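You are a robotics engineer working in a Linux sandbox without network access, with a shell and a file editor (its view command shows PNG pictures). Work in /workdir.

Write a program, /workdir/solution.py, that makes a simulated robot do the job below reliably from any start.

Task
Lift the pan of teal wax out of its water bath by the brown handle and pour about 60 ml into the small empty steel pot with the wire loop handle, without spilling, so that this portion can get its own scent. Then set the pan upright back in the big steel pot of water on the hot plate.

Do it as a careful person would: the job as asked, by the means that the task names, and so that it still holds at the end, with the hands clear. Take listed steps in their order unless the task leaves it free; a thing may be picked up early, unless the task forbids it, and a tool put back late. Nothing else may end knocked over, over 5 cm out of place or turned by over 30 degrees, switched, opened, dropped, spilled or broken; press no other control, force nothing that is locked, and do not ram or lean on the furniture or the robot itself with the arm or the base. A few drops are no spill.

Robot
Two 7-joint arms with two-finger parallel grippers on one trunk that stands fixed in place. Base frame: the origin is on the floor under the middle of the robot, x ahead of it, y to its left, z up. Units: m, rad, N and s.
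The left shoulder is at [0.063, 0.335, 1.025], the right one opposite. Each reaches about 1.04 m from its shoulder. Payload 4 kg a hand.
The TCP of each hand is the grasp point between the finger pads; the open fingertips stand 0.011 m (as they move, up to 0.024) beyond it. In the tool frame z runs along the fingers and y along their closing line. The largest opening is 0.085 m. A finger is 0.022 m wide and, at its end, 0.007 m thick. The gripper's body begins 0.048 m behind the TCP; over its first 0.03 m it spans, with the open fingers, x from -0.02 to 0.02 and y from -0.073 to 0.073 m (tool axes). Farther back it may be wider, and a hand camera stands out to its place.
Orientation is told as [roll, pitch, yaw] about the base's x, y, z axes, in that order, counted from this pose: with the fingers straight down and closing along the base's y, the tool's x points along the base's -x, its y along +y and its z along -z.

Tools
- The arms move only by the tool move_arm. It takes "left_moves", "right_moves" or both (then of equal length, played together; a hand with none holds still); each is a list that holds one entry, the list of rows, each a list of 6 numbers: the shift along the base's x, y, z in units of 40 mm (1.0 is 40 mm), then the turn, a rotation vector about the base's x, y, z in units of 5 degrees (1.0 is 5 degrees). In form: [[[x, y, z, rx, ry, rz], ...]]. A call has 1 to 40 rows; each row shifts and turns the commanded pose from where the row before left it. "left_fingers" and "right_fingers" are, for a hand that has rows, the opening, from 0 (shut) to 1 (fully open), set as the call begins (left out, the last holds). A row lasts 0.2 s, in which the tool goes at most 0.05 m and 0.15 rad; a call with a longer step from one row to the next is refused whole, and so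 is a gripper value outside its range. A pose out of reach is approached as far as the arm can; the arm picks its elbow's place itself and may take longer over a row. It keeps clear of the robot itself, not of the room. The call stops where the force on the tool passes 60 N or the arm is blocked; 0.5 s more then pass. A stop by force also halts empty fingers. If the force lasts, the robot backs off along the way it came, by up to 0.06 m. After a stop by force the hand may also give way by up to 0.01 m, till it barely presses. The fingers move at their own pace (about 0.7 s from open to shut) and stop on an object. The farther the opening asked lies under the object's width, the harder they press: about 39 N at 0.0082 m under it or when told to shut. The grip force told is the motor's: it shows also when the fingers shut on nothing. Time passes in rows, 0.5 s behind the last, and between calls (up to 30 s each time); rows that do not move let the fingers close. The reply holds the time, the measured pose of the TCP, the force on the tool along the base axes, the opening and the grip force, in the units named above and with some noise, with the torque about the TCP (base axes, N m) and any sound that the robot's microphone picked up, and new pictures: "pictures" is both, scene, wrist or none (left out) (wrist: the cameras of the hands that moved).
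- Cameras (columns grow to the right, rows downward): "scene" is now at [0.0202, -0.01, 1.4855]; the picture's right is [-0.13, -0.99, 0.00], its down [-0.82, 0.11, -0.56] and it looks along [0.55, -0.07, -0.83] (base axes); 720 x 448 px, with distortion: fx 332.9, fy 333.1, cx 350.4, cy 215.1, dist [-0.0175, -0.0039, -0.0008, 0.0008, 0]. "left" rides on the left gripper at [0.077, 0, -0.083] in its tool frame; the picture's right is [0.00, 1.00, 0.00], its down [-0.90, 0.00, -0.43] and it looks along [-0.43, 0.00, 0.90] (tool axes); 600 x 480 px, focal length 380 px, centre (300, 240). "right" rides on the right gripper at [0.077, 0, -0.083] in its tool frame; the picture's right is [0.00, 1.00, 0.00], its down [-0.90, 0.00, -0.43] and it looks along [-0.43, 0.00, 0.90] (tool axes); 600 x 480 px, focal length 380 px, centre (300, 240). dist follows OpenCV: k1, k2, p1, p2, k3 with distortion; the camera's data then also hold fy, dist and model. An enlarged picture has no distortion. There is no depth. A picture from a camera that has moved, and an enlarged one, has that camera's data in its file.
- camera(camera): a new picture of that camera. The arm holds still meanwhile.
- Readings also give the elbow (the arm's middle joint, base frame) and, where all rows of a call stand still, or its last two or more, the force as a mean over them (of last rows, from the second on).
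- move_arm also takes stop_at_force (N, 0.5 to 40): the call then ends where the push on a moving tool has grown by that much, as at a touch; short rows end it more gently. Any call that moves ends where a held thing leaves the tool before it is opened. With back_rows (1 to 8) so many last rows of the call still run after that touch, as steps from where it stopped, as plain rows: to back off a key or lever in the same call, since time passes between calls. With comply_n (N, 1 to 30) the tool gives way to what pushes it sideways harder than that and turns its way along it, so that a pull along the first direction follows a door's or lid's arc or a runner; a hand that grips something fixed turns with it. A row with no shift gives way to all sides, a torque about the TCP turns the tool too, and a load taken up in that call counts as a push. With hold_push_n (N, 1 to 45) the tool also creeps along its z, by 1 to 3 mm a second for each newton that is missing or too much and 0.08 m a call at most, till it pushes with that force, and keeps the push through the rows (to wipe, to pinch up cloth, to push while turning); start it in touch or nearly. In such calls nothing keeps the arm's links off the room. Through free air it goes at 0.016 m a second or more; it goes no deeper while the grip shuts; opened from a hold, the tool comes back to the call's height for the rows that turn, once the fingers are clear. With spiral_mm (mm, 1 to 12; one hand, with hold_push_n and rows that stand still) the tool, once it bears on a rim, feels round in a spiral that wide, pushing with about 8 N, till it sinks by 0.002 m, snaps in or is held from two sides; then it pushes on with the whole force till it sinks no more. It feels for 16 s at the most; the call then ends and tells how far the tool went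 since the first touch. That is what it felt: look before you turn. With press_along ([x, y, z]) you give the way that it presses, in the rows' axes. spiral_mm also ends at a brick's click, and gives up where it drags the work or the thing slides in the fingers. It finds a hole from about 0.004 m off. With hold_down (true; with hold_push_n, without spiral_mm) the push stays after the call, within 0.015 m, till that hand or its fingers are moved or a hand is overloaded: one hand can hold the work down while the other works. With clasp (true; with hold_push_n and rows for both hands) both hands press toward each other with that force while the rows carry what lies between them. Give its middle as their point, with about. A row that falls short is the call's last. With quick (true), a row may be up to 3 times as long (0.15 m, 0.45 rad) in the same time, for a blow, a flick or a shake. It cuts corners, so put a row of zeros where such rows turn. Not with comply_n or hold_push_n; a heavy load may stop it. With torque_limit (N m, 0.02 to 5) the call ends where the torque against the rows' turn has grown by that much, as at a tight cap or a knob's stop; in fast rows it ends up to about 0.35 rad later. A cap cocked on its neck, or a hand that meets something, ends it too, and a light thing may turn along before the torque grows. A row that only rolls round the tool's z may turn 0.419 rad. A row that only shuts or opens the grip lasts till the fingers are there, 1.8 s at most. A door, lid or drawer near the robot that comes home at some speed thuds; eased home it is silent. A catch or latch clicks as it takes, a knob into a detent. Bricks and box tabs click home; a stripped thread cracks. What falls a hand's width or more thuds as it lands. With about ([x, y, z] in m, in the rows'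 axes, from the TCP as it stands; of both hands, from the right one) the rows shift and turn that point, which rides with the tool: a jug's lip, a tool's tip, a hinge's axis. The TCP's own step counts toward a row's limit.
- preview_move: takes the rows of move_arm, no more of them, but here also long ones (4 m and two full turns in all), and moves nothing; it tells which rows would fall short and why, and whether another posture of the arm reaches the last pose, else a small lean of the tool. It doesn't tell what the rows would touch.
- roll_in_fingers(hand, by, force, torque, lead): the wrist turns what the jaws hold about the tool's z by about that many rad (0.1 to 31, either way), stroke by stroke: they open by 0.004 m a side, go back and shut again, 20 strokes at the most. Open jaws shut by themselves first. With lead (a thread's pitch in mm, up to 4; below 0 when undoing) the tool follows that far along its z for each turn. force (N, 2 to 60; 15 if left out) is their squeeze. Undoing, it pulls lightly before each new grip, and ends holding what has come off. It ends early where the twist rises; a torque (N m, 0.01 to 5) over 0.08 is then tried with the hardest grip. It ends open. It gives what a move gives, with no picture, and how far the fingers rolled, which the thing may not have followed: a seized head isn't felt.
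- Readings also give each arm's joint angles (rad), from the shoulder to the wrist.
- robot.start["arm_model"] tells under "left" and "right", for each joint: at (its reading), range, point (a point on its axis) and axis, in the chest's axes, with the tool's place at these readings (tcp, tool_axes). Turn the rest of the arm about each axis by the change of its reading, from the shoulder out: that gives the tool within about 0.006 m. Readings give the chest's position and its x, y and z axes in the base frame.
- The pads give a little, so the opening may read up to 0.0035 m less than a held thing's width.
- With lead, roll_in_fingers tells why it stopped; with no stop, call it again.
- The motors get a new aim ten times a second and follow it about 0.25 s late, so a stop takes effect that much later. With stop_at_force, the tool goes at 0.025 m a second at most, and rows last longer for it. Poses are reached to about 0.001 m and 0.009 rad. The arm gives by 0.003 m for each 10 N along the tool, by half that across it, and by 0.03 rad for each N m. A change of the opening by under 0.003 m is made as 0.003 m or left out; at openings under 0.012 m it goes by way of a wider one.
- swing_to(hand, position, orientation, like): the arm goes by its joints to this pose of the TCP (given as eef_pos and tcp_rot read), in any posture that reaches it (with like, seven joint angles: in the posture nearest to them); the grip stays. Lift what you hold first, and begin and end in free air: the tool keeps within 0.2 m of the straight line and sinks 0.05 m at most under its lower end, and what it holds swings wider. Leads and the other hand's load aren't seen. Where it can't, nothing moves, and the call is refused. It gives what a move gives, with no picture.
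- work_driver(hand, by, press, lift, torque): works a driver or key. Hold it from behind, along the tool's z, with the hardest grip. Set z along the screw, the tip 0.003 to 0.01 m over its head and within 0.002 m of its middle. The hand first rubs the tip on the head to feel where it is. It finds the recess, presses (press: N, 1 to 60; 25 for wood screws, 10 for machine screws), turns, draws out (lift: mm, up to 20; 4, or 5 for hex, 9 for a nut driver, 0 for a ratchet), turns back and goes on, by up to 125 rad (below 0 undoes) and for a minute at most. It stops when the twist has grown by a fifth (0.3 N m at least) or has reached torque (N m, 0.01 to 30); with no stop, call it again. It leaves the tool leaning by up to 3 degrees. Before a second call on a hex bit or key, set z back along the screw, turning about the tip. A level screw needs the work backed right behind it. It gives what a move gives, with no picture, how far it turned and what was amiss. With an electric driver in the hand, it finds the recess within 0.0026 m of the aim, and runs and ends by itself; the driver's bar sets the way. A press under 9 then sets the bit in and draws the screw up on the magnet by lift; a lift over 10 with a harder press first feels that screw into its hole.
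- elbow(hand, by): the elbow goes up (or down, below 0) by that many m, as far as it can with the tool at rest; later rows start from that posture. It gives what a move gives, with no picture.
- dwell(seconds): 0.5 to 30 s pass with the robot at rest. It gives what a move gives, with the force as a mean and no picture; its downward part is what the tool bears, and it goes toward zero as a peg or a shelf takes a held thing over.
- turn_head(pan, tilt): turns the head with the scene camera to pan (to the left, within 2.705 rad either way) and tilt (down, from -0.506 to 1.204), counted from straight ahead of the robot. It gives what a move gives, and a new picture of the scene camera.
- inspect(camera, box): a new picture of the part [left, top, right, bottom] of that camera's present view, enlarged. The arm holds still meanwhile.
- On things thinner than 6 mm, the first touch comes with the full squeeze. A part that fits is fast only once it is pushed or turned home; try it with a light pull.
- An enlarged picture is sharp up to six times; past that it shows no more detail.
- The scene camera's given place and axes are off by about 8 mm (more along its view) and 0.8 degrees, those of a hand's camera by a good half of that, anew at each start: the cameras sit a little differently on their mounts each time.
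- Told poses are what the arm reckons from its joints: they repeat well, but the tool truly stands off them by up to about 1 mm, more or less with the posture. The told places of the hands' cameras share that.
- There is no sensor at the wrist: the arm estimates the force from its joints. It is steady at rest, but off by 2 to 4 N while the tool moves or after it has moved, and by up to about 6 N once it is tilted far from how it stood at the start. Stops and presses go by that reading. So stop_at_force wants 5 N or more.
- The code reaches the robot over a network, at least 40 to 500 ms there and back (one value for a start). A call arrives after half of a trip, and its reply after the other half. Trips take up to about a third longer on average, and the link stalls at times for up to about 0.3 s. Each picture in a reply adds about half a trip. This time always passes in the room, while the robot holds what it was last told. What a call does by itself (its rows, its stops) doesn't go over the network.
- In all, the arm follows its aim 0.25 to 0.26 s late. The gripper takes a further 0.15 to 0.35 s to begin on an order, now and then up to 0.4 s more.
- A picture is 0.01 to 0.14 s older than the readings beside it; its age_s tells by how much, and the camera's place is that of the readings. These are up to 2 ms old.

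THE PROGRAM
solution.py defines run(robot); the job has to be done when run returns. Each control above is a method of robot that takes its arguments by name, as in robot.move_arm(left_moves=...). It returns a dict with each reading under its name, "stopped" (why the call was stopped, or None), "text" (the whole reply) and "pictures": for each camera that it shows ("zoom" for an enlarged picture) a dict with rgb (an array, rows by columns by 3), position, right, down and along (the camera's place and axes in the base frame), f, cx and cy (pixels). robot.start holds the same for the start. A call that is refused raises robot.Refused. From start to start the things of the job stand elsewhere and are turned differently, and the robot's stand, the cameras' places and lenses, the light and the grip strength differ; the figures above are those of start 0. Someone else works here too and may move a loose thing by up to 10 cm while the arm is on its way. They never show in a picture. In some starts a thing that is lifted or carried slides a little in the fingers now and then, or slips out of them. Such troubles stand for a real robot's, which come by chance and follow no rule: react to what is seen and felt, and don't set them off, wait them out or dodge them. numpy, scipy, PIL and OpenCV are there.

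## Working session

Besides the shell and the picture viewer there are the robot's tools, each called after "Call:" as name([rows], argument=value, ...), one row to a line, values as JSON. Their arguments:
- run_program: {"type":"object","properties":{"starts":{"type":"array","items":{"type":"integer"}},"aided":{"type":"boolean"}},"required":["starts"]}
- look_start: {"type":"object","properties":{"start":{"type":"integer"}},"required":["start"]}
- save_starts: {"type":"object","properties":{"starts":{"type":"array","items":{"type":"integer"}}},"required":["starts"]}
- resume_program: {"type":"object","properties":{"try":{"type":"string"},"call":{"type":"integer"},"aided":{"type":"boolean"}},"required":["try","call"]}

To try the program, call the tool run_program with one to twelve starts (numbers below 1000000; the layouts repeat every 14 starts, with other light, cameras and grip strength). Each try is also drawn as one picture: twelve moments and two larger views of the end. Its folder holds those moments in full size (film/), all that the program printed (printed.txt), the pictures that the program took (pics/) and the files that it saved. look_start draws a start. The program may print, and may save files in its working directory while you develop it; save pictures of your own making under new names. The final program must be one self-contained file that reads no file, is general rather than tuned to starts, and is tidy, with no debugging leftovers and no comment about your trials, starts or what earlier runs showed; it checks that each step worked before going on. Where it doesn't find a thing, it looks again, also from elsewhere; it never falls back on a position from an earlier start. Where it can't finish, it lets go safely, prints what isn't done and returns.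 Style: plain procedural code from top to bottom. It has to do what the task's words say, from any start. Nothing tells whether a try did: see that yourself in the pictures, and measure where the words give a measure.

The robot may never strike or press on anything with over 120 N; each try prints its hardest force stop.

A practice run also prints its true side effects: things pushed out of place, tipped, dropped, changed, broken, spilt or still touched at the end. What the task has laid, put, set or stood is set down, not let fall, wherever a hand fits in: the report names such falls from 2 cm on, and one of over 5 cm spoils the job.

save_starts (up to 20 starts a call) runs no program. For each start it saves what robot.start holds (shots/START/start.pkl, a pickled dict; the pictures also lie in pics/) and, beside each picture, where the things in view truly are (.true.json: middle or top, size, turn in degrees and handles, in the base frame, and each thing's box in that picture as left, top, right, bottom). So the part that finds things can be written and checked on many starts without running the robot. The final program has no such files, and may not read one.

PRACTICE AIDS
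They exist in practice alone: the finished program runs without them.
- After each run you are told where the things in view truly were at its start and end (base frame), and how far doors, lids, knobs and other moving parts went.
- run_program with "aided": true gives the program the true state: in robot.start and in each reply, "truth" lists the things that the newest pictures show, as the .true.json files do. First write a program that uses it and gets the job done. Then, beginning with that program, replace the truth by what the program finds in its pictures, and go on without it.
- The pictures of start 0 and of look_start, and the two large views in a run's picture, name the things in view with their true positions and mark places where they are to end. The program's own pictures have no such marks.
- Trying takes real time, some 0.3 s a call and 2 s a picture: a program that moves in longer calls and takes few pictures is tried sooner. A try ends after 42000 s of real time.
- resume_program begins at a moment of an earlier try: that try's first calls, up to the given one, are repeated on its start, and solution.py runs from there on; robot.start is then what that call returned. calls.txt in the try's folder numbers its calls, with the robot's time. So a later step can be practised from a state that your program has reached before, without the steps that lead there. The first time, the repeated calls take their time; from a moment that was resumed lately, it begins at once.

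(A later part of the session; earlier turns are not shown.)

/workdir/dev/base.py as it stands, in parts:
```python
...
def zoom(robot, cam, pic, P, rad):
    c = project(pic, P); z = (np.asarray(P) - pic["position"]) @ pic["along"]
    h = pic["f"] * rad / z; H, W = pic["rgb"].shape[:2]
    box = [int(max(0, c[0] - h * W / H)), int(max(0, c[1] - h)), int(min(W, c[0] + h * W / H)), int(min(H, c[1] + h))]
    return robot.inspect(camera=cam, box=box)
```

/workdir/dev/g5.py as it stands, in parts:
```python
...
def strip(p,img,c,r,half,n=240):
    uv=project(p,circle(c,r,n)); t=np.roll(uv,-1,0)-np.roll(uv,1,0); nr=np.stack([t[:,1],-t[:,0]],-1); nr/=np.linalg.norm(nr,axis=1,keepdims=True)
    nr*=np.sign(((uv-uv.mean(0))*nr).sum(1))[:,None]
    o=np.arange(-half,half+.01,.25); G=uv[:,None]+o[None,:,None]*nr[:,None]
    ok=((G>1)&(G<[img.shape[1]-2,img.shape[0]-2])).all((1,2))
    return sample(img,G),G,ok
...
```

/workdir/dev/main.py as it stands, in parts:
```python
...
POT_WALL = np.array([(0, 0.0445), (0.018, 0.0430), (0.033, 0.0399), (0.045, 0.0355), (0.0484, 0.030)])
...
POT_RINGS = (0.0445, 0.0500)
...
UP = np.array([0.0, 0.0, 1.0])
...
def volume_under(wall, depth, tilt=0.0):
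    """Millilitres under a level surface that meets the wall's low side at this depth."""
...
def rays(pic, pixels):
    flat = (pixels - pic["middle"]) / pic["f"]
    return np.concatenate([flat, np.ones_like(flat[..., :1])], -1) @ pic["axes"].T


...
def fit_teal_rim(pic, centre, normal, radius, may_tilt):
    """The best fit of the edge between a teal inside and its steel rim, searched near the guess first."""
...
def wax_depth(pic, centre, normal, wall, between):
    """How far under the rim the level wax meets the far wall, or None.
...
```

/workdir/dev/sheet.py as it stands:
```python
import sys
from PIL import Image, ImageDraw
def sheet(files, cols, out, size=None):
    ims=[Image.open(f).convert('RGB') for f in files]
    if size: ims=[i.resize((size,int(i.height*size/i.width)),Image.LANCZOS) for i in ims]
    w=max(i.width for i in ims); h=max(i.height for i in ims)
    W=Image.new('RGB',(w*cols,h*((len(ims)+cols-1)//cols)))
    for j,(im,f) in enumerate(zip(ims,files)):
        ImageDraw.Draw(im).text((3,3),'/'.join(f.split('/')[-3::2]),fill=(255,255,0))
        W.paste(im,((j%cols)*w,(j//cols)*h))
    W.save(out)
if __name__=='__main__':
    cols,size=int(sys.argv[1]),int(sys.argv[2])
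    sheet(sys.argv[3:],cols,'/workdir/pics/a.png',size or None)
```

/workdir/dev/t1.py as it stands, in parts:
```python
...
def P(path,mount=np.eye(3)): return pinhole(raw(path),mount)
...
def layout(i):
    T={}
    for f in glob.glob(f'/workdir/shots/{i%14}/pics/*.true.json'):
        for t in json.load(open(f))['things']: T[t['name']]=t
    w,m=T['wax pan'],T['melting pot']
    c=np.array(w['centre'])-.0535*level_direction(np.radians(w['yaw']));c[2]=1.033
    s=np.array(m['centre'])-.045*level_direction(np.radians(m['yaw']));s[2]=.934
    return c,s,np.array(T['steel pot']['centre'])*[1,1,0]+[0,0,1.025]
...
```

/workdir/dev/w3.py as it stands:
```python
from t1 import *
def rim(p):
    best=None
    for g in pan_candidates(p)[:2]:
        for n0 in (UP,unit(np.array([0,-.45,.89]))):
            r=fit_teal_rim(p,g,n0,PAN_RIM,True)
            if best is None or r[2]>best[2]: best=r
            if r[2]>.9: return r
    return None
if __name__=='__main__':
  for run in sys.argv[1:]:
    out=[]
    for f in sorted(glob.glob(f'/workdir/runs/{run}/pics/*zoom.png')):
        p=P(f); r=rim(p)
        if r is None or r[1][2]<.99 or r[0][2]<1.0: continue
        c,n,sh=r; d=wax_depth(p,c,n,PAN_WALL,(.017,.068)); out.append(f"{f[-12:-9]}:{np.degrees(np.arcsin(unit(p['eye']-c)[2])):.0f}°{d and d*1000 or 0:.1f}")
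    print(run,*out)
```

```bash
cd /workdir; cat solution.py | sed -n 1,420p
```

```text
"""Pour about 60 ml of wax from the pan in the water bath into the small steel pot.

The left hand takes the handle with one pad above and one below, so that the pan cannot swing down
between the pads. The right hand only carries the camera that measures. A pose is a pair (position, axes).
The pan's pose has its origin in the middle of the rim, x toward the handle and z out of the opening.
The dict job holds the latest readings and what has been found out so far.
"""
import cv2
import numpy as np
from scipy import ndimage
from scipy.optimize import least_squares
from scipy.spatial.transform import Rotation

PORTION = 60.0              # ml
LEEWAY = 8.0                # ml; a portion that lacks more than this is topped up

# Inner walls as (depth under the rim, radius), and other sizes of the vessels, in m.
PAN_WALL = np.array([(0, 0.0535), (0.030, 0.0518), (0.075, 0.0446), (0.078, 0.042)])
POT_WALL = np.array([(0, 0.0445), (0.018, 0.0430), (0.033, 0.0399), (0.045, 0.0355), (0.0484, 0.030)])
PAN_RIM, PAN_LIP = PAN_WALL[0, 1], 0.0565
POT_RINGS = (0.0445, 0.0500)
BATH_RINGS = (0.0750, 0.0780, 0.0825)
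HANDLE_SPAN, HANDLE_TOP, HANDLE_THICKNESS = (0.072, 0.155), 0.008, 0.0132
POT_UNDER_PAN = 0.099       # the small pot's rim lies this far under the rim of the pan in its bath
BATH_UNDER_PAN = 0.008

GRIP_AT = 0.118             # from the pan's middle along the handle
GRIP_PITCH = np.radians(4)  # keeps the wrist above the things beside the bath
LIFT = 0.15
EYE_HEIGHT = 0.35           # of the measuring camera over the rim of the pan in its bath
SEAT_OFFSET = 0.009         # the pan stands off the bath's middle so that the fingers clear its rim
SLIDE_LIMIT = 0.025         # a pan that has slid this far in the fingers is set back and taken anew
LIP_BEHIND = 0.006          # the lip stays this far short of the pot's middle, as the stream arcs forward
RUN_UP = np.radians(8)      # a pour begins this far before the tilt at which the wax reaches the lip
OVER_LIP = 31.0             # ml that still stand above the lip when the pour of a whole portion is cut

UP = np.array([0.0, 0.0, 1.0])
FINGERS_DOWN = np.diag([-1.0, 1.0, -1.0])
LEFT_SHOULDER = np.array([0.063, 0.335, 1.025])
CAMERA_AT, CAMERA_LOOKS = np.array([0.077, 0.0, -0.083]), np.array([-0.43, 0.0, 0.90])
HEAD_VIEWS = [(0.1, 0.75), (-0.1, 1.0), (0.6, 0.8), (-0.6, 0.8)]
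HAND_VIEWS = [(0.45, -0.1, 1.0), (0.8, -0.1, 1.0), (0.8, 0.25, 1.0)]


class Trouble(Exception):
    """A step did not work."""


class Dropped(Trouble):
    """The pan is no longer in the hand."""


# ---------------------------------------------------------------- geometry

def unit(v):
    return v / np.linalg.norm(v, axis=-1, keepdims=True)


def turn(vector):
    return Rotation.from_rotvec(vector).as_matrix()


def turn_between(a, b):
    return Rotation.from_matrix(b @ a.T).as_rotvec()


def level_direction(angle):
    return np.array([np.cos(angle), np.sin(angle), 0.0])


def bearing(v):
    return np.arctan2(v[1], v[0])


def chain(a, b):
    return a[0] + a[1] @ b[0], a[1] @ b[1]


def inverse(a):
    return -a[1].T @ a[0], a[1].T


def blend(a, b, s):
    return a[0] + s * (b[0] - a[0]), turn(s * turn_between(a[1], b[1])) @ a[1]


def raised(a, height):
    return a[0] + height * UP, a[1]


def axes_from(normal, toward):
    x = unit(toward - normal * (toward @ normal))
    return np.column_stack([x, np.cross(normal, x), normal])


def slanted_tool(heading, slant):
    """Tool axes with the fingers pointing to this heading and down by slant, the camera on top."""
    z = level_direction(heading) * np.cos(slant) - UP * np.sin(slant)
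    x = level_direction(heading) * np.sin(slant) + UP * np.cos(slant)
    return np.column_stack([x, np.cross(z, x), z])


def level_tool(heading, pitch):
    """Tool axes with the fingers pointing to this heading, one above the other, the camera on their left."""
    return slanted_tool(heading, pitch) @ turn(-np.pi / 2 * UP)


def circle(centre, radius, normal=UP, count=180):
    angle = np.linspace(0, 2 * np.pi, count, endpoint=False)[:, None]
    x, y, _ = axes_from(normal, np.array([1.0, 0.0, 0.0])).T
    return centre + radius * (np.cos(angle) * x + np.sin(angle) * y)


# ---------------------------------------------------------------- volumes

def volume_under(wall, depth, tilt=0.0):
    """Millilitres under a level surface that meets the wall's low side at this depth."""
    step = 0.0001
    d = np.arange(step / 2, wall[-1, 0], step)
    radius = np.interp(d, *wall.T)
    edge = np.interp(depth, *wall.T) - (d - depth) / np.tan(max(tilt, 1e-6))
    t = np.clip(edge / radius, -1, 1)
    return 1e6 * step * np.sum(radius ** 2 * (np.arccos(t) - t * np.sqrt(1 - t ** 2)))


def tilt_that_keeps(millilitres):
    tilts = np.radians(np.arange(75, 5, -1.0))
    return np.interp(millilitres, [volume_under(PAN_WALL, 0, t) for t in tilts], tilts)


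# ---------------------------------------------------------------- pictures

def pinhole(pic, mount=np.eye(3)):
    """The picture without distortion, its axes corrected by the turn of the camera on its mount."""
    rgb = np.asarray(pic["rgb"])
    if "dist" in pic:
        told = np.array([[pic["f"], 0, pic["cx"]], [0, pic["fy"], pic["cy"]], [0, 0, 1]])
        square = np.array([[pic["f"], 0, pic["cx"]], [0, pic["f"], pic["cy"]], [0, 0, 1]])
        rgb = cv2.undistort(rgb, told, np.asarray(pic["dist"], float), None, square)
    axes = Rotation.from_matrix(np.column_stack([pic["right"], pic["down"], pic["along"]])).as_matrix()
    clear = np.pad(np.ones(np.array(rgb.shape[:2]) - 6, np.float32), 3)
    return {"rgb": rgb.astype(np.float32), "eye": np.asarray(pic["position"], float), "axes": axes @ mount,
            "f": pic["f"], "middle": np.array([pic["cx"], pic["cy"]]), "clear": clear}


def project(pic, points):
    local = (points - pic["eye"]) @ pic["axes"]
    return pic["middle"] + pic["f"] * local[..., :2] / np.maximum(local[..., 2:], 1e-3)


def rays(pic, pixels):
    flat = (pixels - pic["middle"]) / pic["f"]
    return np.concatenate([flat, np.ones_like(flat[..., :1])], -1) @ pic["axes"].T


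def off_middle(pic, directions, centre, normal=UP):
    """How far from centre these lines of sight cross its plane."""
    reach = ((centre - pic["eye"]) @ normal) / (directions @ normal)
    return np.linalg.norm(pic["eye"] + directions * reach[..., None] - centre, axis=-1)


def sample(image, pixels):
    pixels = np.clip(pixels, -9, 9999).astype(np.float32)
    return cv2.remap(image, pixels[..., 0], pixels[..., 1], cv2.INTER_LINEAR, borderMode=cv2.BORDER_REPLICATE)


def in_picture(pic, pixels):
    return sample(pic["clear"], pixels) > 0.99


def past_pan(pic, pan):
    """The picture with all that the held pan and the fingers hide marked as unseen."""
    bowl = np.r_[circle(np.zeros(3), PAN_LIP + 0.002), circle(-0.081 * UP, 0.048)]
    fingers = np.array([(x, y, z) for x, y in ((0.05, 0.012), (0.2, 0.03))
                        for y in (-y, y) for z in (-0.03, 0.04)])
    clear = pic["clear"].copy()
    for shape in (bowl, fingers):
        pixels = project(pic, pan[0] + shape @ pan[1].T)
        cv2.fillConvexPoly(clear, cv2.convexHull(pixels.round().astype(np.int32)), 0.0)
    return dict(pic, clear=clear)


def look(robot, job):
    """A new picture of the right camera, with what the held pan hides marked as unseen."""
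    job["view"] = pinhole(robot.camera(camera="right")["pictures"]["right"], job["mount"])
    return job["view"] if job["grip"] is None else past_pan(job["view"], held_pan(job))


def look_closely(robot, job, points):
    """An enlarged picture of the part of the right camera's present view that holds these points."""
    size = np.array(job["view"]["rgb"].shape[1::-1])
    pixels = project(job["view"], points)
    low, high = pixels.min(0), pixels.max(0)
    half = size * np.clip(((high - low) / size).max(), 1 / 6, 1) / 2
    middle = np.clip((low + high) / 2, half, size - half)
    box = [int(round(v)) for v in np.r_[middle - half, middle + half]]
    return pinhole(robot.inspect(camera="right", box=box)["pictures"]["zoom"], job["mount"])


def balanced(rgb):
    """The colours with the cast of the camera taken out, judged by the nearly grey parts."""
    rgb = cv2.GaussianBlur(rgb, (0, 0), 1.0)
    grey = rgb.mean(-1)
    plain = (np.ptp(rgb, axis=-1) < 0.22 * grey) & (grey > 60) & (grey < 235)
    if plain.sum() < 500:
        return rgb
    return rgb / np.median(rgb[plain] / grey[plain, None], axis=0)


def tealness(rgb):
    red, green, blue = np.moveaxis(balanced(rgb), -1, 0)
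    return (np.minimum(green, blue) - red) / (np.maximum(green, blue) + 10)


def brownness(rgb):
    red, green, blue = np.moveaxis(balanced(rgb), -1, 0)
    excess = red - green
    hue = (green - blue) / np.maximum(excess, 1)
    return ((excess > 0.22 * red + 3) & (excess < 0.7 * red) & (hue > -0.2) & (hue < 0.5)).astype(np.float32)


def rim_points(pic, image, ring, search):
    """The strongest outward rise of image within search pixels of each point of the ring."""
    pixels = project(pic, ring)
    along = np.roll(pixels, -1, 0) - np.roll(pixels, 1, 0)
    across = unit(along[:, ::-1] * [1, -1])
    across *= np.sign(np.sum(across * (pixels - pixels.mean(0)), 1))[:, None]
    offsets = np.arange(-search - 3, search + 3.01, 0.25)
    grid = pixels[:, None] + offsets[:, None] * across[:, None]
    slope = ndimage.gaussian_filter1d(sample(image, grid), 4, axis=1, order=1)[:, 12:-12]
    best = slope.argmax(1)
    good = in_picture(pic, grid).all(1) & (best > 0) & (best < slope.shape[1] - 1)
    return grid[np.arange(len(ring)), best + 12][good]


def fit_rim(pic, centre, normal, radius, stages, may_tilt):
    """Fit a circle to rising edges, in stages of (image, search width). Gives middle, normal and share that fits."""
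    per_metre = pic["f"] / np.linalg.norm(centre - pic["eye"])
    x, y, _ = axes_from(normal, np.array([1.0, 0.0, 0.0])).T
    first, state, share = normal, np.r_[centre, 0, 0], 0.0
    for image, width in stages:
        ring = circle(centre, radius, normal)
        directions = rays(pic, rim_points(pic, image, ring, max(2.0, width * per_metre)))
        if len(directions) < 30:
            return centre, normal, 0.0

        def misfit(s):
            tilted = unit(first + s[3] * x + s[4] * y)
            return np.r_[off_middle(pic, directions, s[:3], tilted) - radius, s[3:] * (1e-4 if may_tilt else 10)]

        fit = least_squares(misfit, state, loss="cauchy", f_scale=max(width / 8, 0.00015), x_scale=0.01)
        state = fit.x
        centre, normal = state[:3], unit(first + state[3] * x + state[4] * y)
        share = np.sum(np.abs(fit.fun[:-2]) < max(0.0005, 1 / per_metre)) / len(ring)
    return centre, normal, share


def fit_teal_rim(pic, centre, normal, radius, may_tilt):
    """The best fit of the edge between a teal inside and its steel rim, searched near the guess first."""
    red, green = np.moveaxis(np.log(pic["rgb"][..., :2] + 60), -1, 0)
    grey = -np.clip(tealness(pic["rgb"]), 0, 0.22)
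    fits = []
    for image, widths in ((green, (4, 2)), (grey, (10, 3)), (green, (15, 8, 4, 2)), (grey, (15, 5))):
        stages = [(image, width / 1000) for width in widths] + [(red, 0.0012), (red, 0.0008)]
        fits.append(fit_rim(pic, centre, normal, radius, stages, may_tilt))
        if fits[-1][2] > 0.9:
            break
    return max(fits, key=lambda fit: fit[2])


def pan_candidates(pic):
    """Rough middles of dark teal blobs, the largest first, taken to be as wide as the pan."""
    teal = tealness(pic["rgb"])
    bright = pic["rgb"].max(-1)
    mask = ((teal > 0.16) & (bright < np.percentile(bright, 85))).astype(np.uint8)
    mask = cv2.morphologyEx(mask, cv2.MORPH_OPEN, np.ones((3, 3), np.uint8))
    outlines = cv2.findContours(mask, cv2.RETR_EXTERNAL, cv2.CHAIN_APPROX_NONE)[0]
    middles = []
    for outline in sorted(outlines, key=cv2.contourArea, reverse=True)[:3]:
        if cv2.contourArea(outline) < 300:
            break
        directions = rays(pic, outline[:, 0].astype(float))
        flat = (directions[:, :2] / np.maximum(-directions[:, 2:], 0.05)).astype(np.float32)
        middle, spread = cv2.minEnclosingCircle(flat * 1000)
        middles.append(pic["eye"] + np.r_[middle, -1000] * PAN_RIM / spread)
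    return middles


def handle_direction(pic, centre):
    """The bearing of the brown handle from the pan's middle, or None."""
    angles = np.radians(np.arange(0, 360, 0.5))
    reach = np.linspace(*HANDLE_SPAN, 30)
    spokes = np.stack([np.cos(angles), np.sin(angles), 0 * angles], -1)
    pixels = project(pic, centre + HANDLE_TOP * UP + reach[:, None, None] * spokes)
    cover = (sample(brownness(pic["rgb"]), pixels) * in_picture(pic, pixels)).mean(0)
    bar = ndimage.uniform_filter1d(cover, 11, mode="wrap")
    score = bar - np.maximum(np.roll(bar, 30), np.roll(bar, -30))
    best = score.argmax()
    if score[best] < 0.4:
        return None
    near = np.arange(-24, 25)
    return angles[best] + np.radians(0.5) * np.average(near, weights=cover[(best + near) % len(cover)])


def pan_in(pic, guesses=()):
    """The pose of the standing pan in this picture, or None."""
    for guess in [*guesses, *pan_candidates(pic)]:
        centre, _, share = fit_teal_rim(pic, guess, UP, PAN_RIM, False)
        handle = handle_direction(pic, centre) if share > 0.6 else None
        if handle is not None:
            return centre, turn(UP * handle)
    return None


def find_rings(pic, near, within, radii, cell, least_seen):
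    """The few places level with near about which edges best follow circles of these radii, as (place, score)."""
    margin = max(radii) + 4 * cell
    offsets = np.arange(-within - margin, within + margin, cell)
    places = near + np.stack(np.meshgrid(offsets, offsets, [0.0], indexing="ij"), -1)[:, :, 0]
    pixels = project(pic, places)
    per_cell = cell * pic["f"] / np.linalg.norm(near - pic["eye"])
    grey = cv2.GaussianBlur(pic["rgb"].mean(-1), (0, 0), max(0.6, 0.4 * per_cell))
    gx, gy = np.gradient(np.log(sample(grey, pixels) + 20))
    seen = in_picture(pic, pixels).astype(np.float32)
    weight = seen / (gx ** 2 + gy ** 2 + 0.02 ** 2)
    k = np.arange(-int(margin / cell), int(margin / cell) + 1) * cell
    kx, ky = np.meshgrid(k, k, indexing="ij")
    band = sum(np.exp(-0.5 * ((np.hypot(kx, ky) - radius) / (0.6 * cell)) ** 2) for radius in radii)
    band /= band.sum()
    twice = 2 * np.arctan2(ky, kx)
    score = (cv2.filter2D((gx ** 2 - gy ** 2) * weight, -1, band * np.cos(twice))
             + cv2.filter2D(2 * gx * gy * weight, -1, band * np.sin(twice)))
    score /= np.maximum(cv2.filter2D(seen, -1, band), least_seen)
    score *= np.abs(places - near).max(-1) <= within
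    rings = []
    for _ in range(4):
        at = np.unravel_index(score.argmax(), score.shape)
        rings.append((places[at], score[at]))
        score = score * (np.linalg.norm(places - places[at], axis=-1) > 0.03)
    return rings


def darker_inside(pic, centre):
    """Whether a rim like the small pot's is dark within, as steel is and paper is not."""
    shades = []
    for radii in ((0.02, 0.03, 0.038), (0.06, 0.07, 0.08)):
        pixels = project(pic, np.array([circle(centre, radius) for radius in radii]))
        seen = in_picture(pic, pixels)
        if seen.sum() < 20:
            return False
        shades.append(sample(pic["rgb"].mean(-1), pixels)[seen])
    return np.median(shades[0]) < 0.6 * np.percentile(shades[1], 75)


def pot_in(pic, near, within, cell=0.002):
    """The middle of the small pot's rim in this picture, or None."""
    for centre, score in find_rings(pic, near, within, POT_RINGS, cell, 0.8):
        if score > 0.5 and darker_inside(pic, centre):
            return centre
    return None


def bath_in(pic, near, within):
    """The middle of the big pot's rim in this picture, or None."""
    centre, score = find_rings(pic, near, within, BATH_RINGS, 0.001, 0.5)[0]
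    return centre if score > 0.45 else None


def wax_depth(pic, centre, normal, wall, between):
    """How far under the rim the level wax meets the far wall, or None.

    It is the first edge on the way down the wall; the stronger ones under it are reflections.
    An edge from teal to grey does not count: that is where a film of wax on the steel ends.
    """
    depths = np.arange(*between, 0.0001)
    x, y, _ = axes_from(normal, centre - pic["eye"]).T
    angles = np.linspace(-1, 1, 160)[:, None]
    spokes = np.cos(angles) * x + np.sin(angles) * y
    under_rim = depths[:, None] + np.interp(depths, *wall.T)[:, None] * spokes[:, 2] / normal[2]
    points = centre - under_rim[..., None] * normal + np.interp(under_rim, *wall.T)[..., None] * spokes
    pixels = project(pic, points)
    seen = in_picture(pic, pixels) & (off_middle(pic, points - pic["eye"], centre, normal) < wall[0, 1] - 0.002)
    colours = np.log(sample(cv2.GaussianBlur(pic["rgb"], (0, 0), 0.8), pixels) + 8)
    per_mm = 10 * ndimage.gaussian_filter(colours, (4, 2, 0), order=(1, 0, 0), mode="nearest")
    greyer = per_mm[..., 0] - per_mm[..., 1:].mean(-1)
    change, greyer = (
        ndimage.gaussian_filter1d([np.median(row[ok]) if ok.sum() > 30 else 0.0 for row, ok in zip(rows, seen)], 2)
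        for rows in (np.linalg.norm(per_mm, axis=-1), greyer))
    film = ndimage.maximum_filter1d(greyer - 0.5 * change, 7) > 0.02
    peaks = (change == ndimage.maximum_filter1d(change, 15)) & (change > 0.08) & ~film
    peaks &= change > 0.45 * ndimage.maximum_filter1d(change, 61)
    return depths[peaks.argmax()] if peaks.any() else None


# ---------------------------------------------------------------- motion

def tool_pose(job, hand="left"):
    axes = Rotation.from_euler("xyz", job["reading"][hand + "_tcp_rot"]).as_matrix() @ FINGERS_DOWN
    return np.array(job["reading"][hand + "_eef_pos"], float), axes


def held_pan(job):
    return chain(tool_pose(job), job["grip"])


def close_to(a, b, distance=0.012, angle=0.08):
    return np.linalg.norm(a[0] - b[0]) < distance and np.linalg.norm(turn_between(a[1], b[1])) < angle


def row_count(a, b, step, spin):
    """Rows for an eased move from a to b whose longest row is about step m and spin rad."""
    most = max(np.linalg.norm(b[0] - a[0]) / step, np.linalg.norm(turn_between(a[1], b[1])) / spin)
    return max(3, int(np.ceil(most * np.pi / 2)))


def easing(count):
    return 0.5 - 0.5 * np.cos(np.pi * np.arange(1, count + 1) / count)


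def play(robot, job, hand, poses, **options):
```

```bash
cd /workdir; cat solution.py | sed -n 420,813p
```

```text
def play(robot, job, hand, poses, **options):
    """Lead the tool through these poses, one a row. Tells whether it got to the last without a stop."""
    poses = [tool_pose(job, hand), *poses]
    rows = [np.r_[(b[0] - a[0]) / 0.04, turn_between(a[1], b[1]) / np.radians(5)].tolist()
            for a, b in zip(poses, poses[1:])]
    for first in range(0, len(rows), 40):
        job["reading"] = robot.move_arm(**{hand + "_moves": [rows[first:first + 40]]}, **options)
        if job["reading"]["stopped"]:
            return False
    return close_to(tool_pose(job, hand), poses[-1])


def reach(robot, job, hand, goal, step=0.045, **options):
    start = tool_pose(job, hand)
    poses = [blend(start, goal, s) for s in easing(row_count(start, goal, step, 0.14))]
    return play(robot, job, hand, poses, **options)


def move_hand(robot, job, hand, goal, step=0.045):
    if not reach(robot, job, hand, goal, step):
        raise Trouble(f"the {hand} hand did not get to its place")


def set_fingers(robot, job, opening):
    job["reading"] = robot.move_arm(left_moves=[[[0.0] * 6] * 6], left_fingers=opening)


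def lead_pan(robot, job, poses, **options):
    """Lead the held pan through these poses. job["grip"] is the pan's pose in the tool's frame."""
    arrived = play(robot, job, "left", [chain(pose, inverse(job["grip"])) for pose in poses], **options)
    if job["reading"]["left_width"] > HANDLE_THICKNESS + 0.001:
        set_fingers(robot, job, 0.0)
    if job["reading"]["left_width"] < 0.005:
        job["grip"] = None
        raise Dropped("the pan slipped out of the fingers")
    return arrived


def bring(robot, job, goal, step=0.03, **options):
    start, tool_goal = held_pan(job), chain(goal, inverse(job["grip"]))
    count = max(row_count(start, goal, step, 0.07), row_count(tool_pose(job), tool_goal, step, 0.07))
    return lead_pan(robot, job, [blend(start, goal, s) for s in easing(count)], **options)


def carry(robot, job, goal, step=0.03):
    if not bring(robot, job, goal, step):
        raise Trouble("the pan did not get to its place")


def carried(job, pose):
    """The pan upright at the height for carrying, over this pose."""
    return np.r_[pose[0][:2], job["pan"][0][2] + LIFT], axes_from(UP, pose[1][:, 0])


def seat_pose(job):
    centre, axes = job["pan"]
    return np.r_[job["bath"][:2], centre[2]] + SEAT_OFFSET * axes[:, 0], axes


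def grasp_pose(pan):
    return chain(pan, (np.array([GRIP_AT, 0, 0.009]), level_tool(np.pi, GRIP_PITCH)))


def drawn_back(tool):
    return chain(tool, (-0.08 * UP, np.eye(3)))


def pouring_pose(pot, tilt, lift=0.0):
    """The pan tilted with its lip over the pot, its foot just above the level of the pot's rim.

    The fingers point to the right of the arm's reach, which keeps the wrist bent and the pan beside the pot;
    less so for a far pot. The lip lies a little to their right.
    """
    distance = np.linalg.norm((pot - LEFT_SHOULDER)[:2])
    heading = bearing(pot - LEFT_SHOULDER) - np.interp(distance, [0.76, 0.9, 1.0], np.radians([60, 32, 19]))
    flow = level_direction(heading - np.interp(distance, [0.9, 1.0], np.radians([15, 32])))
    tipped = turn(np.cross(UP, flow) * tilt)
    foot = 0.078 * np.cos(tilt) - 0.012 * np.sin(tilt)
    lip = pot - LIP_BEHIND * flow + (foot + 0.008 + lift) * UP
    return lip - PAN_LIP * tipped @ flow, tipped @ turn(UP * (heading + np.pi))


def park_hands(robot, job):
    """Both hands high and aside, the elbows up, so that the head sees the work."""
    for hand, place, axes, posture in (
            ("right", [0.42, -0.33, 1.28], slanted_tool(0.8, 0.7), [-0.4, -0.15, 0.2, 1.6, -0.8, 1.6, 1.4]),
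            ("left", [0.45, 0.27, 1.24], level_tool(-0.96, 0.44), [-0.4, -0.05, 0.2, 1.9, -1.1, 1.5, 0.2])):
        angles = Rotation.from_matrix(axes @ FINGERS_DOWN).as_euler("xyz").tolist()
        job["reading"] = robot.swing_to(hand=hand, position=place, orientation=angles, like=posture)
        if not close_to(tool_pose(job, hand), (place, axes)):
            raise Trouble(f"the {hand} hand did not get out of the way")


def watch(robot, job, point, heading=55):
    """Aim the right camera at the point from above the carried pan, more steeply when the point is near."""
    axes = slanted_tool(np.radians(heading), np.interp(point[0], [0.45, 0.75], np.radians([35, 22])))
    along = axes @ CAMERA_LOOKS
    eye = point + along * (job["eye height"] - point[2]) / along[2]
    goal = eye - axes @ CAMERA_AT, axes
    if not close_to(tool_pose(job, "right"), goal):
        move_hand(robot, job, "right", goal)
    return look(robot, job)


# ---------------------------------------------------------------- finding and measuring

def views_of_the_work(robot, job):
    for pan, tilt in HEAD_VIEWS:
        yield pinhole(robot.turn_head(pan=pan, tilt=tilt)["pictures"]["scene"])
    for point in HAND_VIEWS:
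        yield watch(robot, job, np.array(point))


def search_pan(robot, job):
    """A rough pose of the standing pan."""
    for pic in views_of_the_work(robot, job):
        pan = pan_in(pic)
        if pan is not None:
            return pan
    raise Trouble("the pan of teal wax is not to be seen standing")


def search_pot(robot, job):
    """A rough place of the small pot."""
    for pic in views_of_the_work(robot, job):
        pot = pot_in(pic, np.array([0.75, 0.1, job["pan"][0][2] - POT_UNDER_PAN]), 0.45)
        if pot is not None:
            return pot
    raise Trouble("the small steel pot is not to be seen")


def locate_pan(robot, job):
    """Measure the standing pan with the right camera. Gives its pose and the normal of its rim."""
    rough = job["pan"]
    for _ in range(4):
        pan = pan_in(watch(robot, job, rough[0] + 0.07 * UP), [rough[0]])
        if pan is not None and np.linalg.norm(pan[0] - rough[0]) < 0.05:
            pic = look_closely(robot, job, circle(pan[0], PAN_LIP + 0.008))
            centre, normal, share = fit_teal_rim(pic, pan[0], UP, PAN_RIM, True)
            if share > 0.85 and np.linalg.norm(centre - pan[0]) < 0.008:
                return (centre, pan[1]), normal
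        rough = pan or search_pan(robot, job)
    raise Trouble("the pan is not to be seen from close by")


def level_camera(robot, job):
    """The standing pan's rim is level, which tells how the right camera sits on its mount."""
    (centre, axes), normal = locate_pan(robot, job)
    if normal[2] < np.cos(0.06):
        raise Trouble("the pan does not stand upright")
    view, error = job["view"], np.cross(normal, UP)
    job["mount"] = turn(view["axes"].T @ error)
    job["pan"] = view["eye"] + turn(error) @ (centre - view["eye"]), axes


def locate_pot(robot, job):
    """Aim the right camera at the small pot and take its place from there."""
    pot = np.r_[job["pot"][:2], job["pan"][0][2] - POT_UNDER_PAN]
    for heading in (55, 55, 35, 70):
        seen = pot_in(watch(robot, job, pot + 0.08 * UP, heading), pot, 0.16)
        if seen is not None and np.linalg.norm(seen - pot) < 0.06:
            job["pot"] = seen
            return
        pot = search_pot(robot, job) if seen is None else seen
    raise Trouble("the small pot is not to be seen from close by")


def locate_bath(robot, job, near, within):
    """Aim the right camera at the big pot, whose rim lies within this distance of near, and take its place."""
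    for heading in (55, 40, 70):
        bath = bath_in(watch(robot, job, near + 0.08 * UP, heading), near, within)
        if bath is not None:
            job["bath"] = bath
            return
    raise Trouble("the big pot is not to be seen where the pan belongs")


def see_grip(robot, job):
    """Look how the pan sits in the fingers now, from elsewhere if need be. Gives the picture."""
    tool, pan = tool_pose(job), held_pan(job)
    for margin, heading in ((0.02, None), (0.09, None), (0.04, 55), (0.04, 35)):
        if heading is not None:
            watch(robot, job, pan[0] - 0.05 * UP, heading)
        pic = look_closely(robot, job, circle(pan[0], PAN_LIP + margin, pan[1][:, 2]))
        for guess in [pan[0], *pan_candidates(pic)]:
            centre, normal, share = fit_teal_rim(pic, guess, pan[1][:, 2], PAN_RIM, True)
            if share > 0.85 and np.linalg.norm(centre - pan[0]) < 0.08:
                job["grip"] = chain(inverse(tool), (centre, axes_from(normal, tool[0] - centre)))
                return pic
    raise Trouble("the pan is not to be seen in the hand")


def measure_fill(robot, job):
    """Millilitres in the held pan once the wax is still, from two pictures that agree."""
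    job["reading"] = robot.dwell(seconds=1.5)
    fills = []
    for _ in range(5):
        pic = see_grip(robot, job)
        centre, axes = held_pan(job)
        depth = wax_depth(pic, centre, axes[:, 2], PAN_WALL, (0.017, 0.068))
        if depth is not None:
            fills.append(volume_under(PAN_WALL, depth))
        if len(fills) > 1 and abs(fills[-1] - fills[-2]) < 4:
            return np.mean(fills[-2:])
    raise Trouble("the level of the wax in the pan is not to be seen")


def measure_pot(robot, job):
    """Millilitres in the small pot, or None if their level is not to be seen."""
    pic = look_closely(robot, job, circle(job["pot"], POT_RINGS[1] + 0.012))
    centre, _, share = fit_teal_rim(pic, job["pot"], UP, POT_RINGS[0], False)
    depth = wax_depth(pic, centre, UP, POT_WALL, (0.018, 0.047)) if share > 0.5 else None
    return depth and volume_under(POT_WALL, depth)


# ---------------------------------------------------------------- the steps of the job

def let_go(robot, job):
    """Open the fingers in two steps, draw them off the handle and rise."""
    job["grip"] = None
    set_fingers(robot, job, 0.4)
    set_fingers(robot, job, 1.0)
    move_hand(robot, job, "left", drawn_back(tool_pose(job)), step=0.02)
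    move_hand(robot, job, "left", raised(tool_pose(job), 0.08))


def close_on_handle(robot, job):
    """Come from behind along the handle and shut the fingers. Tells whether they have it."""
    pan = job["pan"]
    behind = drawn_back(grasp_pose(pan))
    move_hand(robot, job, "left", raised(behind, 0.08))
    move_hand(robot, job, "left", behind, step=0.03)
    again = pan_in(look(robot, job), [pan[0]])
    if again is None or not close_to(again, pan, 0.006, 0.04):
        move_hand(robot, job, "left", raised(behind, 0.08))
        return False
    if reach(robot, job, "left", grasp_pose(pan), step=0.02, stop_at_force=10):
        expected = chain(inverse(tool_pose(job)), pan)
        set_fingers(robot, job, 0.0)
        if abs(job["reading"]["left_width"] - HANDLE_THICKNESS) < 0.004:
            job["grip"] = expected
            see_grip(robot, job)
            job["first grip"] = job["grip"]
            if close_to(job["grip"], expected, 0.02, 0.2):
                return True
    let_go(robot, job)
    return False


def take_pan(robot, job):
    """Take the pan by its handle and lift it straight out of the bath."""
    for _ in range(4):
        job["pan"], _ = locate_pan(robot, job)
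        locate_bath(robot, job, job["pan"][0] - BATH_UNDER_PAN * UP, 0.03)
        if close_on_handle(robot, job):
            break
    else:
        raise Trouble("the handle could not be grasped")
    carry(robot, job, raised(seat_pose(job), 0.025), step=0.01)
    see_grip(robot, job)
    carry(robot, job, raised(seat_pose(job), LIFT))
    see_grip(robot, job)


def tip_pan(robot, job, fill, amount):
    """Pour this amount in one brisk go, since a slow pour runs down the pan's outside.

    Tells whether it did; it does not if the pot is no longer under the lip.
    """
    first = tilt_that_keeps(fill) - RUN_UP
    last = tilt_that_keeps(fill - amount - OVER_LIP * (amount / PORTION) ** 0.3)
    carry(robot, job, pouring_pose(job["pot"], first, lift=0.012))
    see_grip(robot, job)
    pic = past_pan(look_closely(robot, job, circle(job["pot"], 0.09)), held_pan(job))
    pot = pot_in(pic, job["pot"], 0.015, cell=0.001)
    if pot is None:
        return False
    carry(robot, job, pouring_pose(pot, first))
    tilts = np.r_[first + (last - first) * easing(10), [last] * 7, last + (first - last) * easing(5), [first] * 10]
    lead_pan(robot, job, [pouring_pose(pot, tilt) for tilt in tilts])
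    return True


def pour_portion(robot, job):
    """Pour until the portion is in the pot, judged by what the pan has lost and what the pot shows.

    It ends early if the pan has slid so far in the fingers that it has to be taken anew.
    """
    tipped = False
    for _ in range(6):
        locate_pot(robot, job)
        carry(robot, job, carried(job, pouring_pose(job["pot"], 0.5)))
        fill = measure_fill(robot, job)
        job["poured"] = job.setdefault("first fill", fill) - fill
        if tipped:
            shown = measure_pot(robot, job)
            if shown is not None and abs(shown - job["poured"]) > 20:
                raise Trouble(f"the pan has lost {job['poured']:.0f} ml, but the pot shows {shown:.0f} ml")
        if job["poured"] > PORTION - LEEWAY or not close_to(job["grip"], job["first grip"], SLIDE_LIMIT, 0.35):
            return
        tipped |= tip_pan(robot, job, fill, PORTION - job["poured"])
        see_grip(robot, job)
        carry(robot, job, carried(job, held_pan(job)))
    raise Trouble("the portion could not be poured")


def over_seat(job, height):
    """The pan's pose at this height over its seat, leaning a little so that the wrist stays high."""
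    centre, axes = seat_pose(job)
    return centre + height * UP, axes @ turn([0, -GRIP_PITCH, 0])


def seat_and_let_go(robot, job):
    """Lower the pan until it meets something, and let go if that is the bath's floor. Tells whether it did."""
    bring(robot, job, over_seat(job, -0.004), stop_at_force=6)
    seated = held_pan(job)[0][2] < job["pan"][0][2] + 0.01
    if seated:
        let_go(robot, job)
    return seated


def set_pan_back(robot, job):
    """Bring the pan over the bath, lower it until it stands, and let go."""
    for _ in range(3):
        carry(robot, job, carried(job, held_pan(job)))
        locate_bath(robot, job, job["bath"], 0.13)
        carry(robot, job, raised(seat_pose(job), LIFT))
        see_grip(robot, job)
        if bath_in(look(robot, job), job["bath"], 0.01) is None:
            continue
        carry(robot, job, over_seat(job, 0.1))
        see_grip(robot, job)
        if bring(robot, job, over_seat(job, 0.015), stop_at_force=10):
            see_grip(robot, job)
            if seat_and_let_go(robot, job):
                return
    raise Trouble("the pan could not be set back into the bath")


def set_pan_back_by_touch(robot, job):
    """Feel for the bath's floor where the bath was last seen."""
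    carry(robot, job, carried(job, held_pan(job)))
    carry(robot, job, over_seat(job, LIFT))
    if not seat_and_let_go(robot, job):
        carry(robot, job, over_seat(job, LIFT))
        raise Trouble("the pan is still in the hand, as it found no safe stand")


def check_result(robot, job):
    """The pan has to stand upright in the bath, and the portion has to be about right."""
    (centre, _), normal = locate_pan(robot, job)
    locate_bath(robot, job, job["bath"], 0.13)
    if np.linalg.norm(centre - BATH_UNDER_PAN * UP - job["bath"]) > 0.028 or normal[2] < np.cos(0.1):
        raise Trouble("the pan does not stand upright in the bath")
    if not PORTION - LEEWAY < job["poured"] < PORTION + 1.5 * LEEWAY:
        raise Trouble(f"the portion is not close to {PORTION:.0f} ml")


def give_up(robot, job):
    """Leave a pan that is still held standing in its bath."""
    for step in (set_pan_back, set_pan_back_by_touch):
        try:
            if job["grip"] is not None:
                step(robot, job)
                print("The pan has been set back into its bath.")
        except (Trouble, robot.Refused) as trouble:
            print(f"Not done: {trouble}.")


def run(robot):
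    """Find the vessels, take the pan, pour, set it back and check the result."""
    job = {"reading": robot.start, "mount": np.eye(3), "eye height": 1.4, "grip": None, "poured": 0.0}
    try:
        park_hands(robot, job)
        job["pan"] = search_pan(robot, job)
        job["pot"] = search_pot(robot, job)
        job["eye height"] = job["pan"][0][2] + EYE_HEIGHT
        level_camera(robot, job)
        for _ in range(4):
            try:
                take_pan(robot, job)
                pour_portion(robot, job)
                set_pan_back(robot, job)
            except Dropped as trouble:
                print(f"Trouble: {trouble}.")
                let_go(robot, job)
            if job["poured"] > PORTION - LEEWAY:
                break
        check_result(robot, job)
        park_hands(robot, job)
        print(f"Poured about {job['poured']:.0f} ml; the pan is back in its bath.")
    except (Trouble, robot.Refused) as trouble:
        print(f"Not done: {trouble}. About {job['poured']:.0f} ml have been poured.")
        give_up(robot, job)
```

```bash
cd /workdir/dev; cat > v32.py <<'E'
from t1 import *
import re
files=[]
for s in range(47,59):
    run=f'032_start{s}'
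    c0,pot,b=layout(s)
    zs=sorted(glob.glob(f'/workdir/runs/{run}/pics/*zoom.png'))
    found=[]
    for f in zs:
        p=P(f)
        mid=rays(p,np.array(p['rgb'].shape[1::-1])/2.)
        hit=p['eye']+mid*(0.934-p['eye'][2])/mid[2]
        if np.linalg.norm(hit[:2]-pot[:2])<0.06 and p['f']>1500:
            c,n,sh=fit_teal_rim(p,hit,UP,POT_RINGS[0],False)
            if sh>0.5:
                d=wax_depth(p,c,UP,POT_WALL,(0.018,0.047))
                found.append((f,round(sh,2),d and round(volume_under(POT_WALL,d),1)))
    print(s,[(f[-12:-9],sh,v) for f,sh,v in found],open(f'/workdir/runs/{run}/printed.txt').read().strip())
    if found: files.append(found[-1][0])
from sheet import sheet
sheet(files,4,'/workdir/pics/a.png',400)
E
python3 v32.py
```

```text
47 [('034', np.float64(0.75), np.float64(20.8)), ('048', np.float64(0.86), np.float64(44.9)), ('052', np.float64(0.83), np.float64(44.5)), ('064', np.float64(0.86), np.float64(59.7))] Poured about 61 ml; the pan is back in its bath.
48 [('036', np.float64(0.75), np.float64(21.2)), ('048', np.float64(0.91), np.float64(61.6))] Poured about 63 ml; the pan is back in its bath.
49 [('036', np.float64(0.53), np.float64(9.2)), ('050', np.float64(0.89), np.float64(63.1))] Poured about 66 ml; the pan is back in its bath.
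50 [('035', np.float64(0.69), np.float64(22.9)), ('047', np.float64(0.92), np.float64(59.7))] Poured about 60 ml; the pan is back in its bath.
51 [('035', np.float64(0.7), np.float64(11.1)), ('047', np.float64(0.88), np.float64(59.7))] Poured about 61 ml; the pan is back in its bath.
52 [('035', np.float64(0.62), np.float64(9.2)), ('048', np.float64(0.88), None)] Poured about 57 ml; the pan is back in its bath.
53 [('037', np.float64(0.6), np.float64(17.9)), ('049', np.float64(0.89), np.float64(63.1))] Poured about 63 ml; the pan is back in its bath.
54 [('035', np.float64(0.86), np.float64(10.7)), ('047', np.float64(0.93), np.float64(56.8))] Poured about 61 ml; the pan is back in its bath.
55 [('036', np.float64(0.61), np.float64(8.4)), ('048', np.float64(0.97), np.float64(54.3))] Poured about 58 ml; the pan is back in its bath.
56 [('037', np.float64(0.52), np.float64(11.5)), ('051', np.float64(0.89), np.float64(56.8))] Poured about 60 ml; the pan is back in its bath.
57 [('036', np.float64(0.77), np.float64(22.1)), ('049', np.float64(0.87), np.float64(63.6))] Poured about 65 ml; the pan is back in its bath.
58 [('036', np.float64(0.72), np.float64(21.6)), ('048', np.float64(0.89), np.float64(60.7))] Poured about 64 ml; the pan is back in its bath.
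```

View /workdir/pics/a.png

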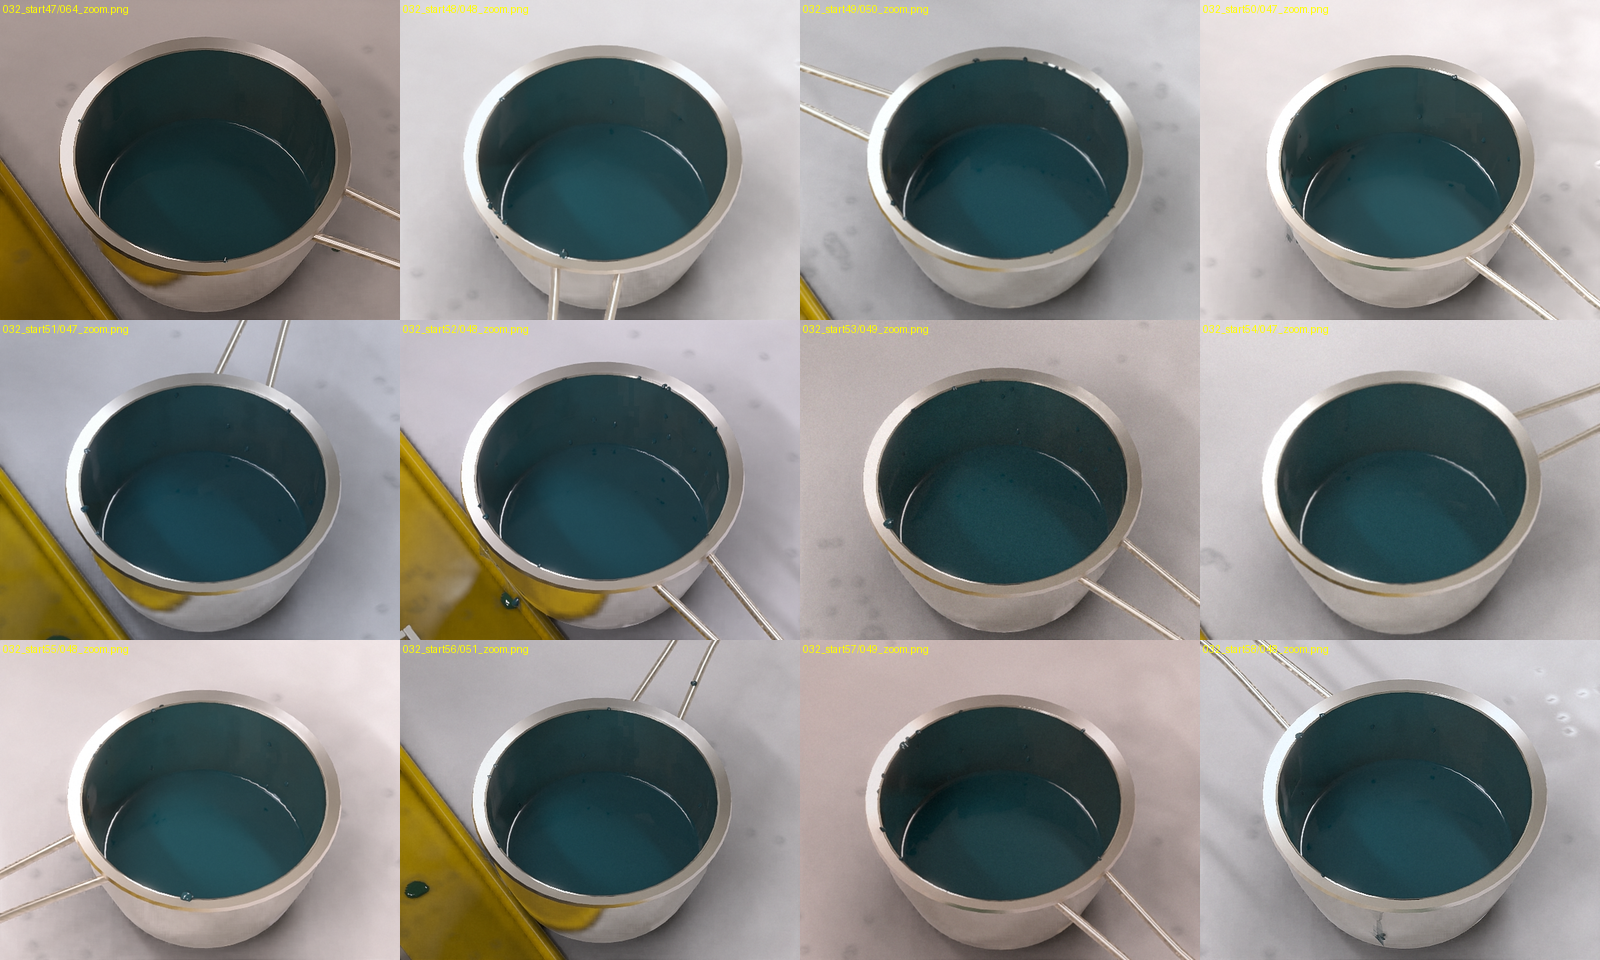

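```bash
cd /workdir/dev; python3 sheet.py 4 400 ../runs/032_start52/pics/035_zoom.png ../runs/032_start52/pics/048_zoom.png ../runs/032_start56/pics/037_zoom.png ../runs/032_start56/pics/051_zoom.png ../runs/032_start47/pics/030_zoom.png ../runs/032_start47/pics/033_zoom.png ../runs/032_start47/pics/039_zoom.png ../runs/032_start47/pics/046_zoom.png ../runs/032_start52/pics/027_right.png ../runs/032_start52/pics/042_right.png ../runs/032_start56/pics/028_right.png ../runs/032_start56/pics/045_right.png 2>&1 | tail -1; ls ../runs/032_start52/pics/*right.png ../runs/032_start56/pics/*right.png; python3 w3.py 032_start47 032_start52 032_start48
cat > v47.py <<'E'
from t1 import *
from w3 import rim
for run,ns in (('032_start47',('024','030','031','033','039','046','047','051','056','062','063')),):
    for n in ns:
        p=P(f'{run}/pics/{n}_zoom'); r=rim(p)
        print(n, None if r is None else (r[0], round(np.degrees(np.arccos(r[1][2])),1), round(r[2],2)))
E
python3 v47.py
```

```text
FileNotFoundError: [Errno 2] No such file or directory: '../runs/032_start52/pics/027_right.png'
../runs/032_start52/pics/000_right.png
../runs/032_start52/pics/007_right.png
../runs/032_start52/pics/009_right.png
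../runs/032_start52/pics/011_right.png
../runs/032_start52/pics/015_right.png
../runs/032_start52/pics/026_right.png
../runs/032_start52/pics/042_right.png
../runs/032_start52/pics/052_right.png
../runs/032_start52/pics/056_right.png
../runs/032_start52/pics/069_right.png
../runs/032_start52/pics/073_right.png
../runs/032_start56/pics/000_right.png
../runs/032_start56/pics/007_right.png
../runs/032_start56/pics/011_right.png
../runs/032_start56/pics/013_right.png
../runs/032_start56/pics/017_right.png
../runs/032_start56/pics/028_right.png
../runs/032_start56/pics/045_right.png
../runs/032_start56/pics/055_right.png
../runs/032_start56/pics/059_right.png
../runs/032_start56/pics/072_right.png
../runs/032_start56/pics/076_right.png
032_start47 008:65°26.7 010:65°26.7 019:65°26.7 021:64°27.4 024:50°28.5 030:27°26.5 031:27°26.5 046:27°32.1 047:27°32.1 062:27°33.8 063:27°33.8 071:48°35.8 077:63°34.2 087:66°34.1
032_start52 008:66°28.6 010:66°28.4 019:66°29.2 021:65°26.1 024:53°28.7 030:27°28.3 031:27°28.3 046:27°35.2 047:27°35.2 055:51°34.7 058:56°35.6 061:64°36.3 070:66°35.5
032_start48 009:65°38.9 011:65°38.9 020:65°38.7 022:64°36.4 025:51°39.1 031:29°38.6 032:29°38.6 046:29°46.8 047:29°46.8 055:49°47.7 058:56°48.6 061:64°46.9 071:66°46.9
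024 (array([ 0.4387, -0.1245,  1.1814]), np.float64(0.4), np.float64(1.0))
030 (array([0.8535, 0.3266, 1.1828]), np.float64(0.2), np.float64(0.97))
031 (array([0.8536, 0.3267, 1.1827]), np.float64(0.2), np.float64(0.99))
033 (array([0.8531, 0.3314, 1.0408]), np.float64(18.5), np.float64(1.0))
039 (array([0.8519, 0.3336, 1.0272]), np.float64(19.0), np.float64(1.0))
046 (array([0.8529, 0.3348, 1.1786]), np.float64(0.2), np.float64(1.0))
047 (array([0.8529, 0.3348, 1.1786]), np.float64(0.2), np.float64(0.99))
051 (array([0.8526, 0.3341, 1.0436]), np.float64(23.9), np.float64(0.98))
056 (array([0.8531, 0.336 , 1.0285]), np.float64(24.3), np.float64(0.96))
062 (array([0.8523, 0.3332, 1.1783]), np.float64(0.2), np.float64(1.0))
063 (array([0.8523, 0.3332, 1.1783]), np.float64(0.2), np.float64(0.99))
```

```bash
cd /workdir/dev; python3 sheet.py 4 400 ../runs/032_start52/pics/035_zoom.png ../runs/032_start52/pics/048_zoom.png ../runs/032_start56/pics/037_zoom.png ../runs/032_start56/pics/051_zoom.png ../runs/032_start52/pics/026_right.png ../runs/032_start52/pics/042_right.png ../runs/032_start56/pics/028_right.png ../runs/032_start56/pics/045_right.png ../runs/032_start47/pics/030_zoom.png ../runs/032_start47/pics/033_zoom.png ../runs/032_start47/pics/039_zoom.png ../runs/032_start47/pics/046_zoom.png
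```

```text
(no output)
```

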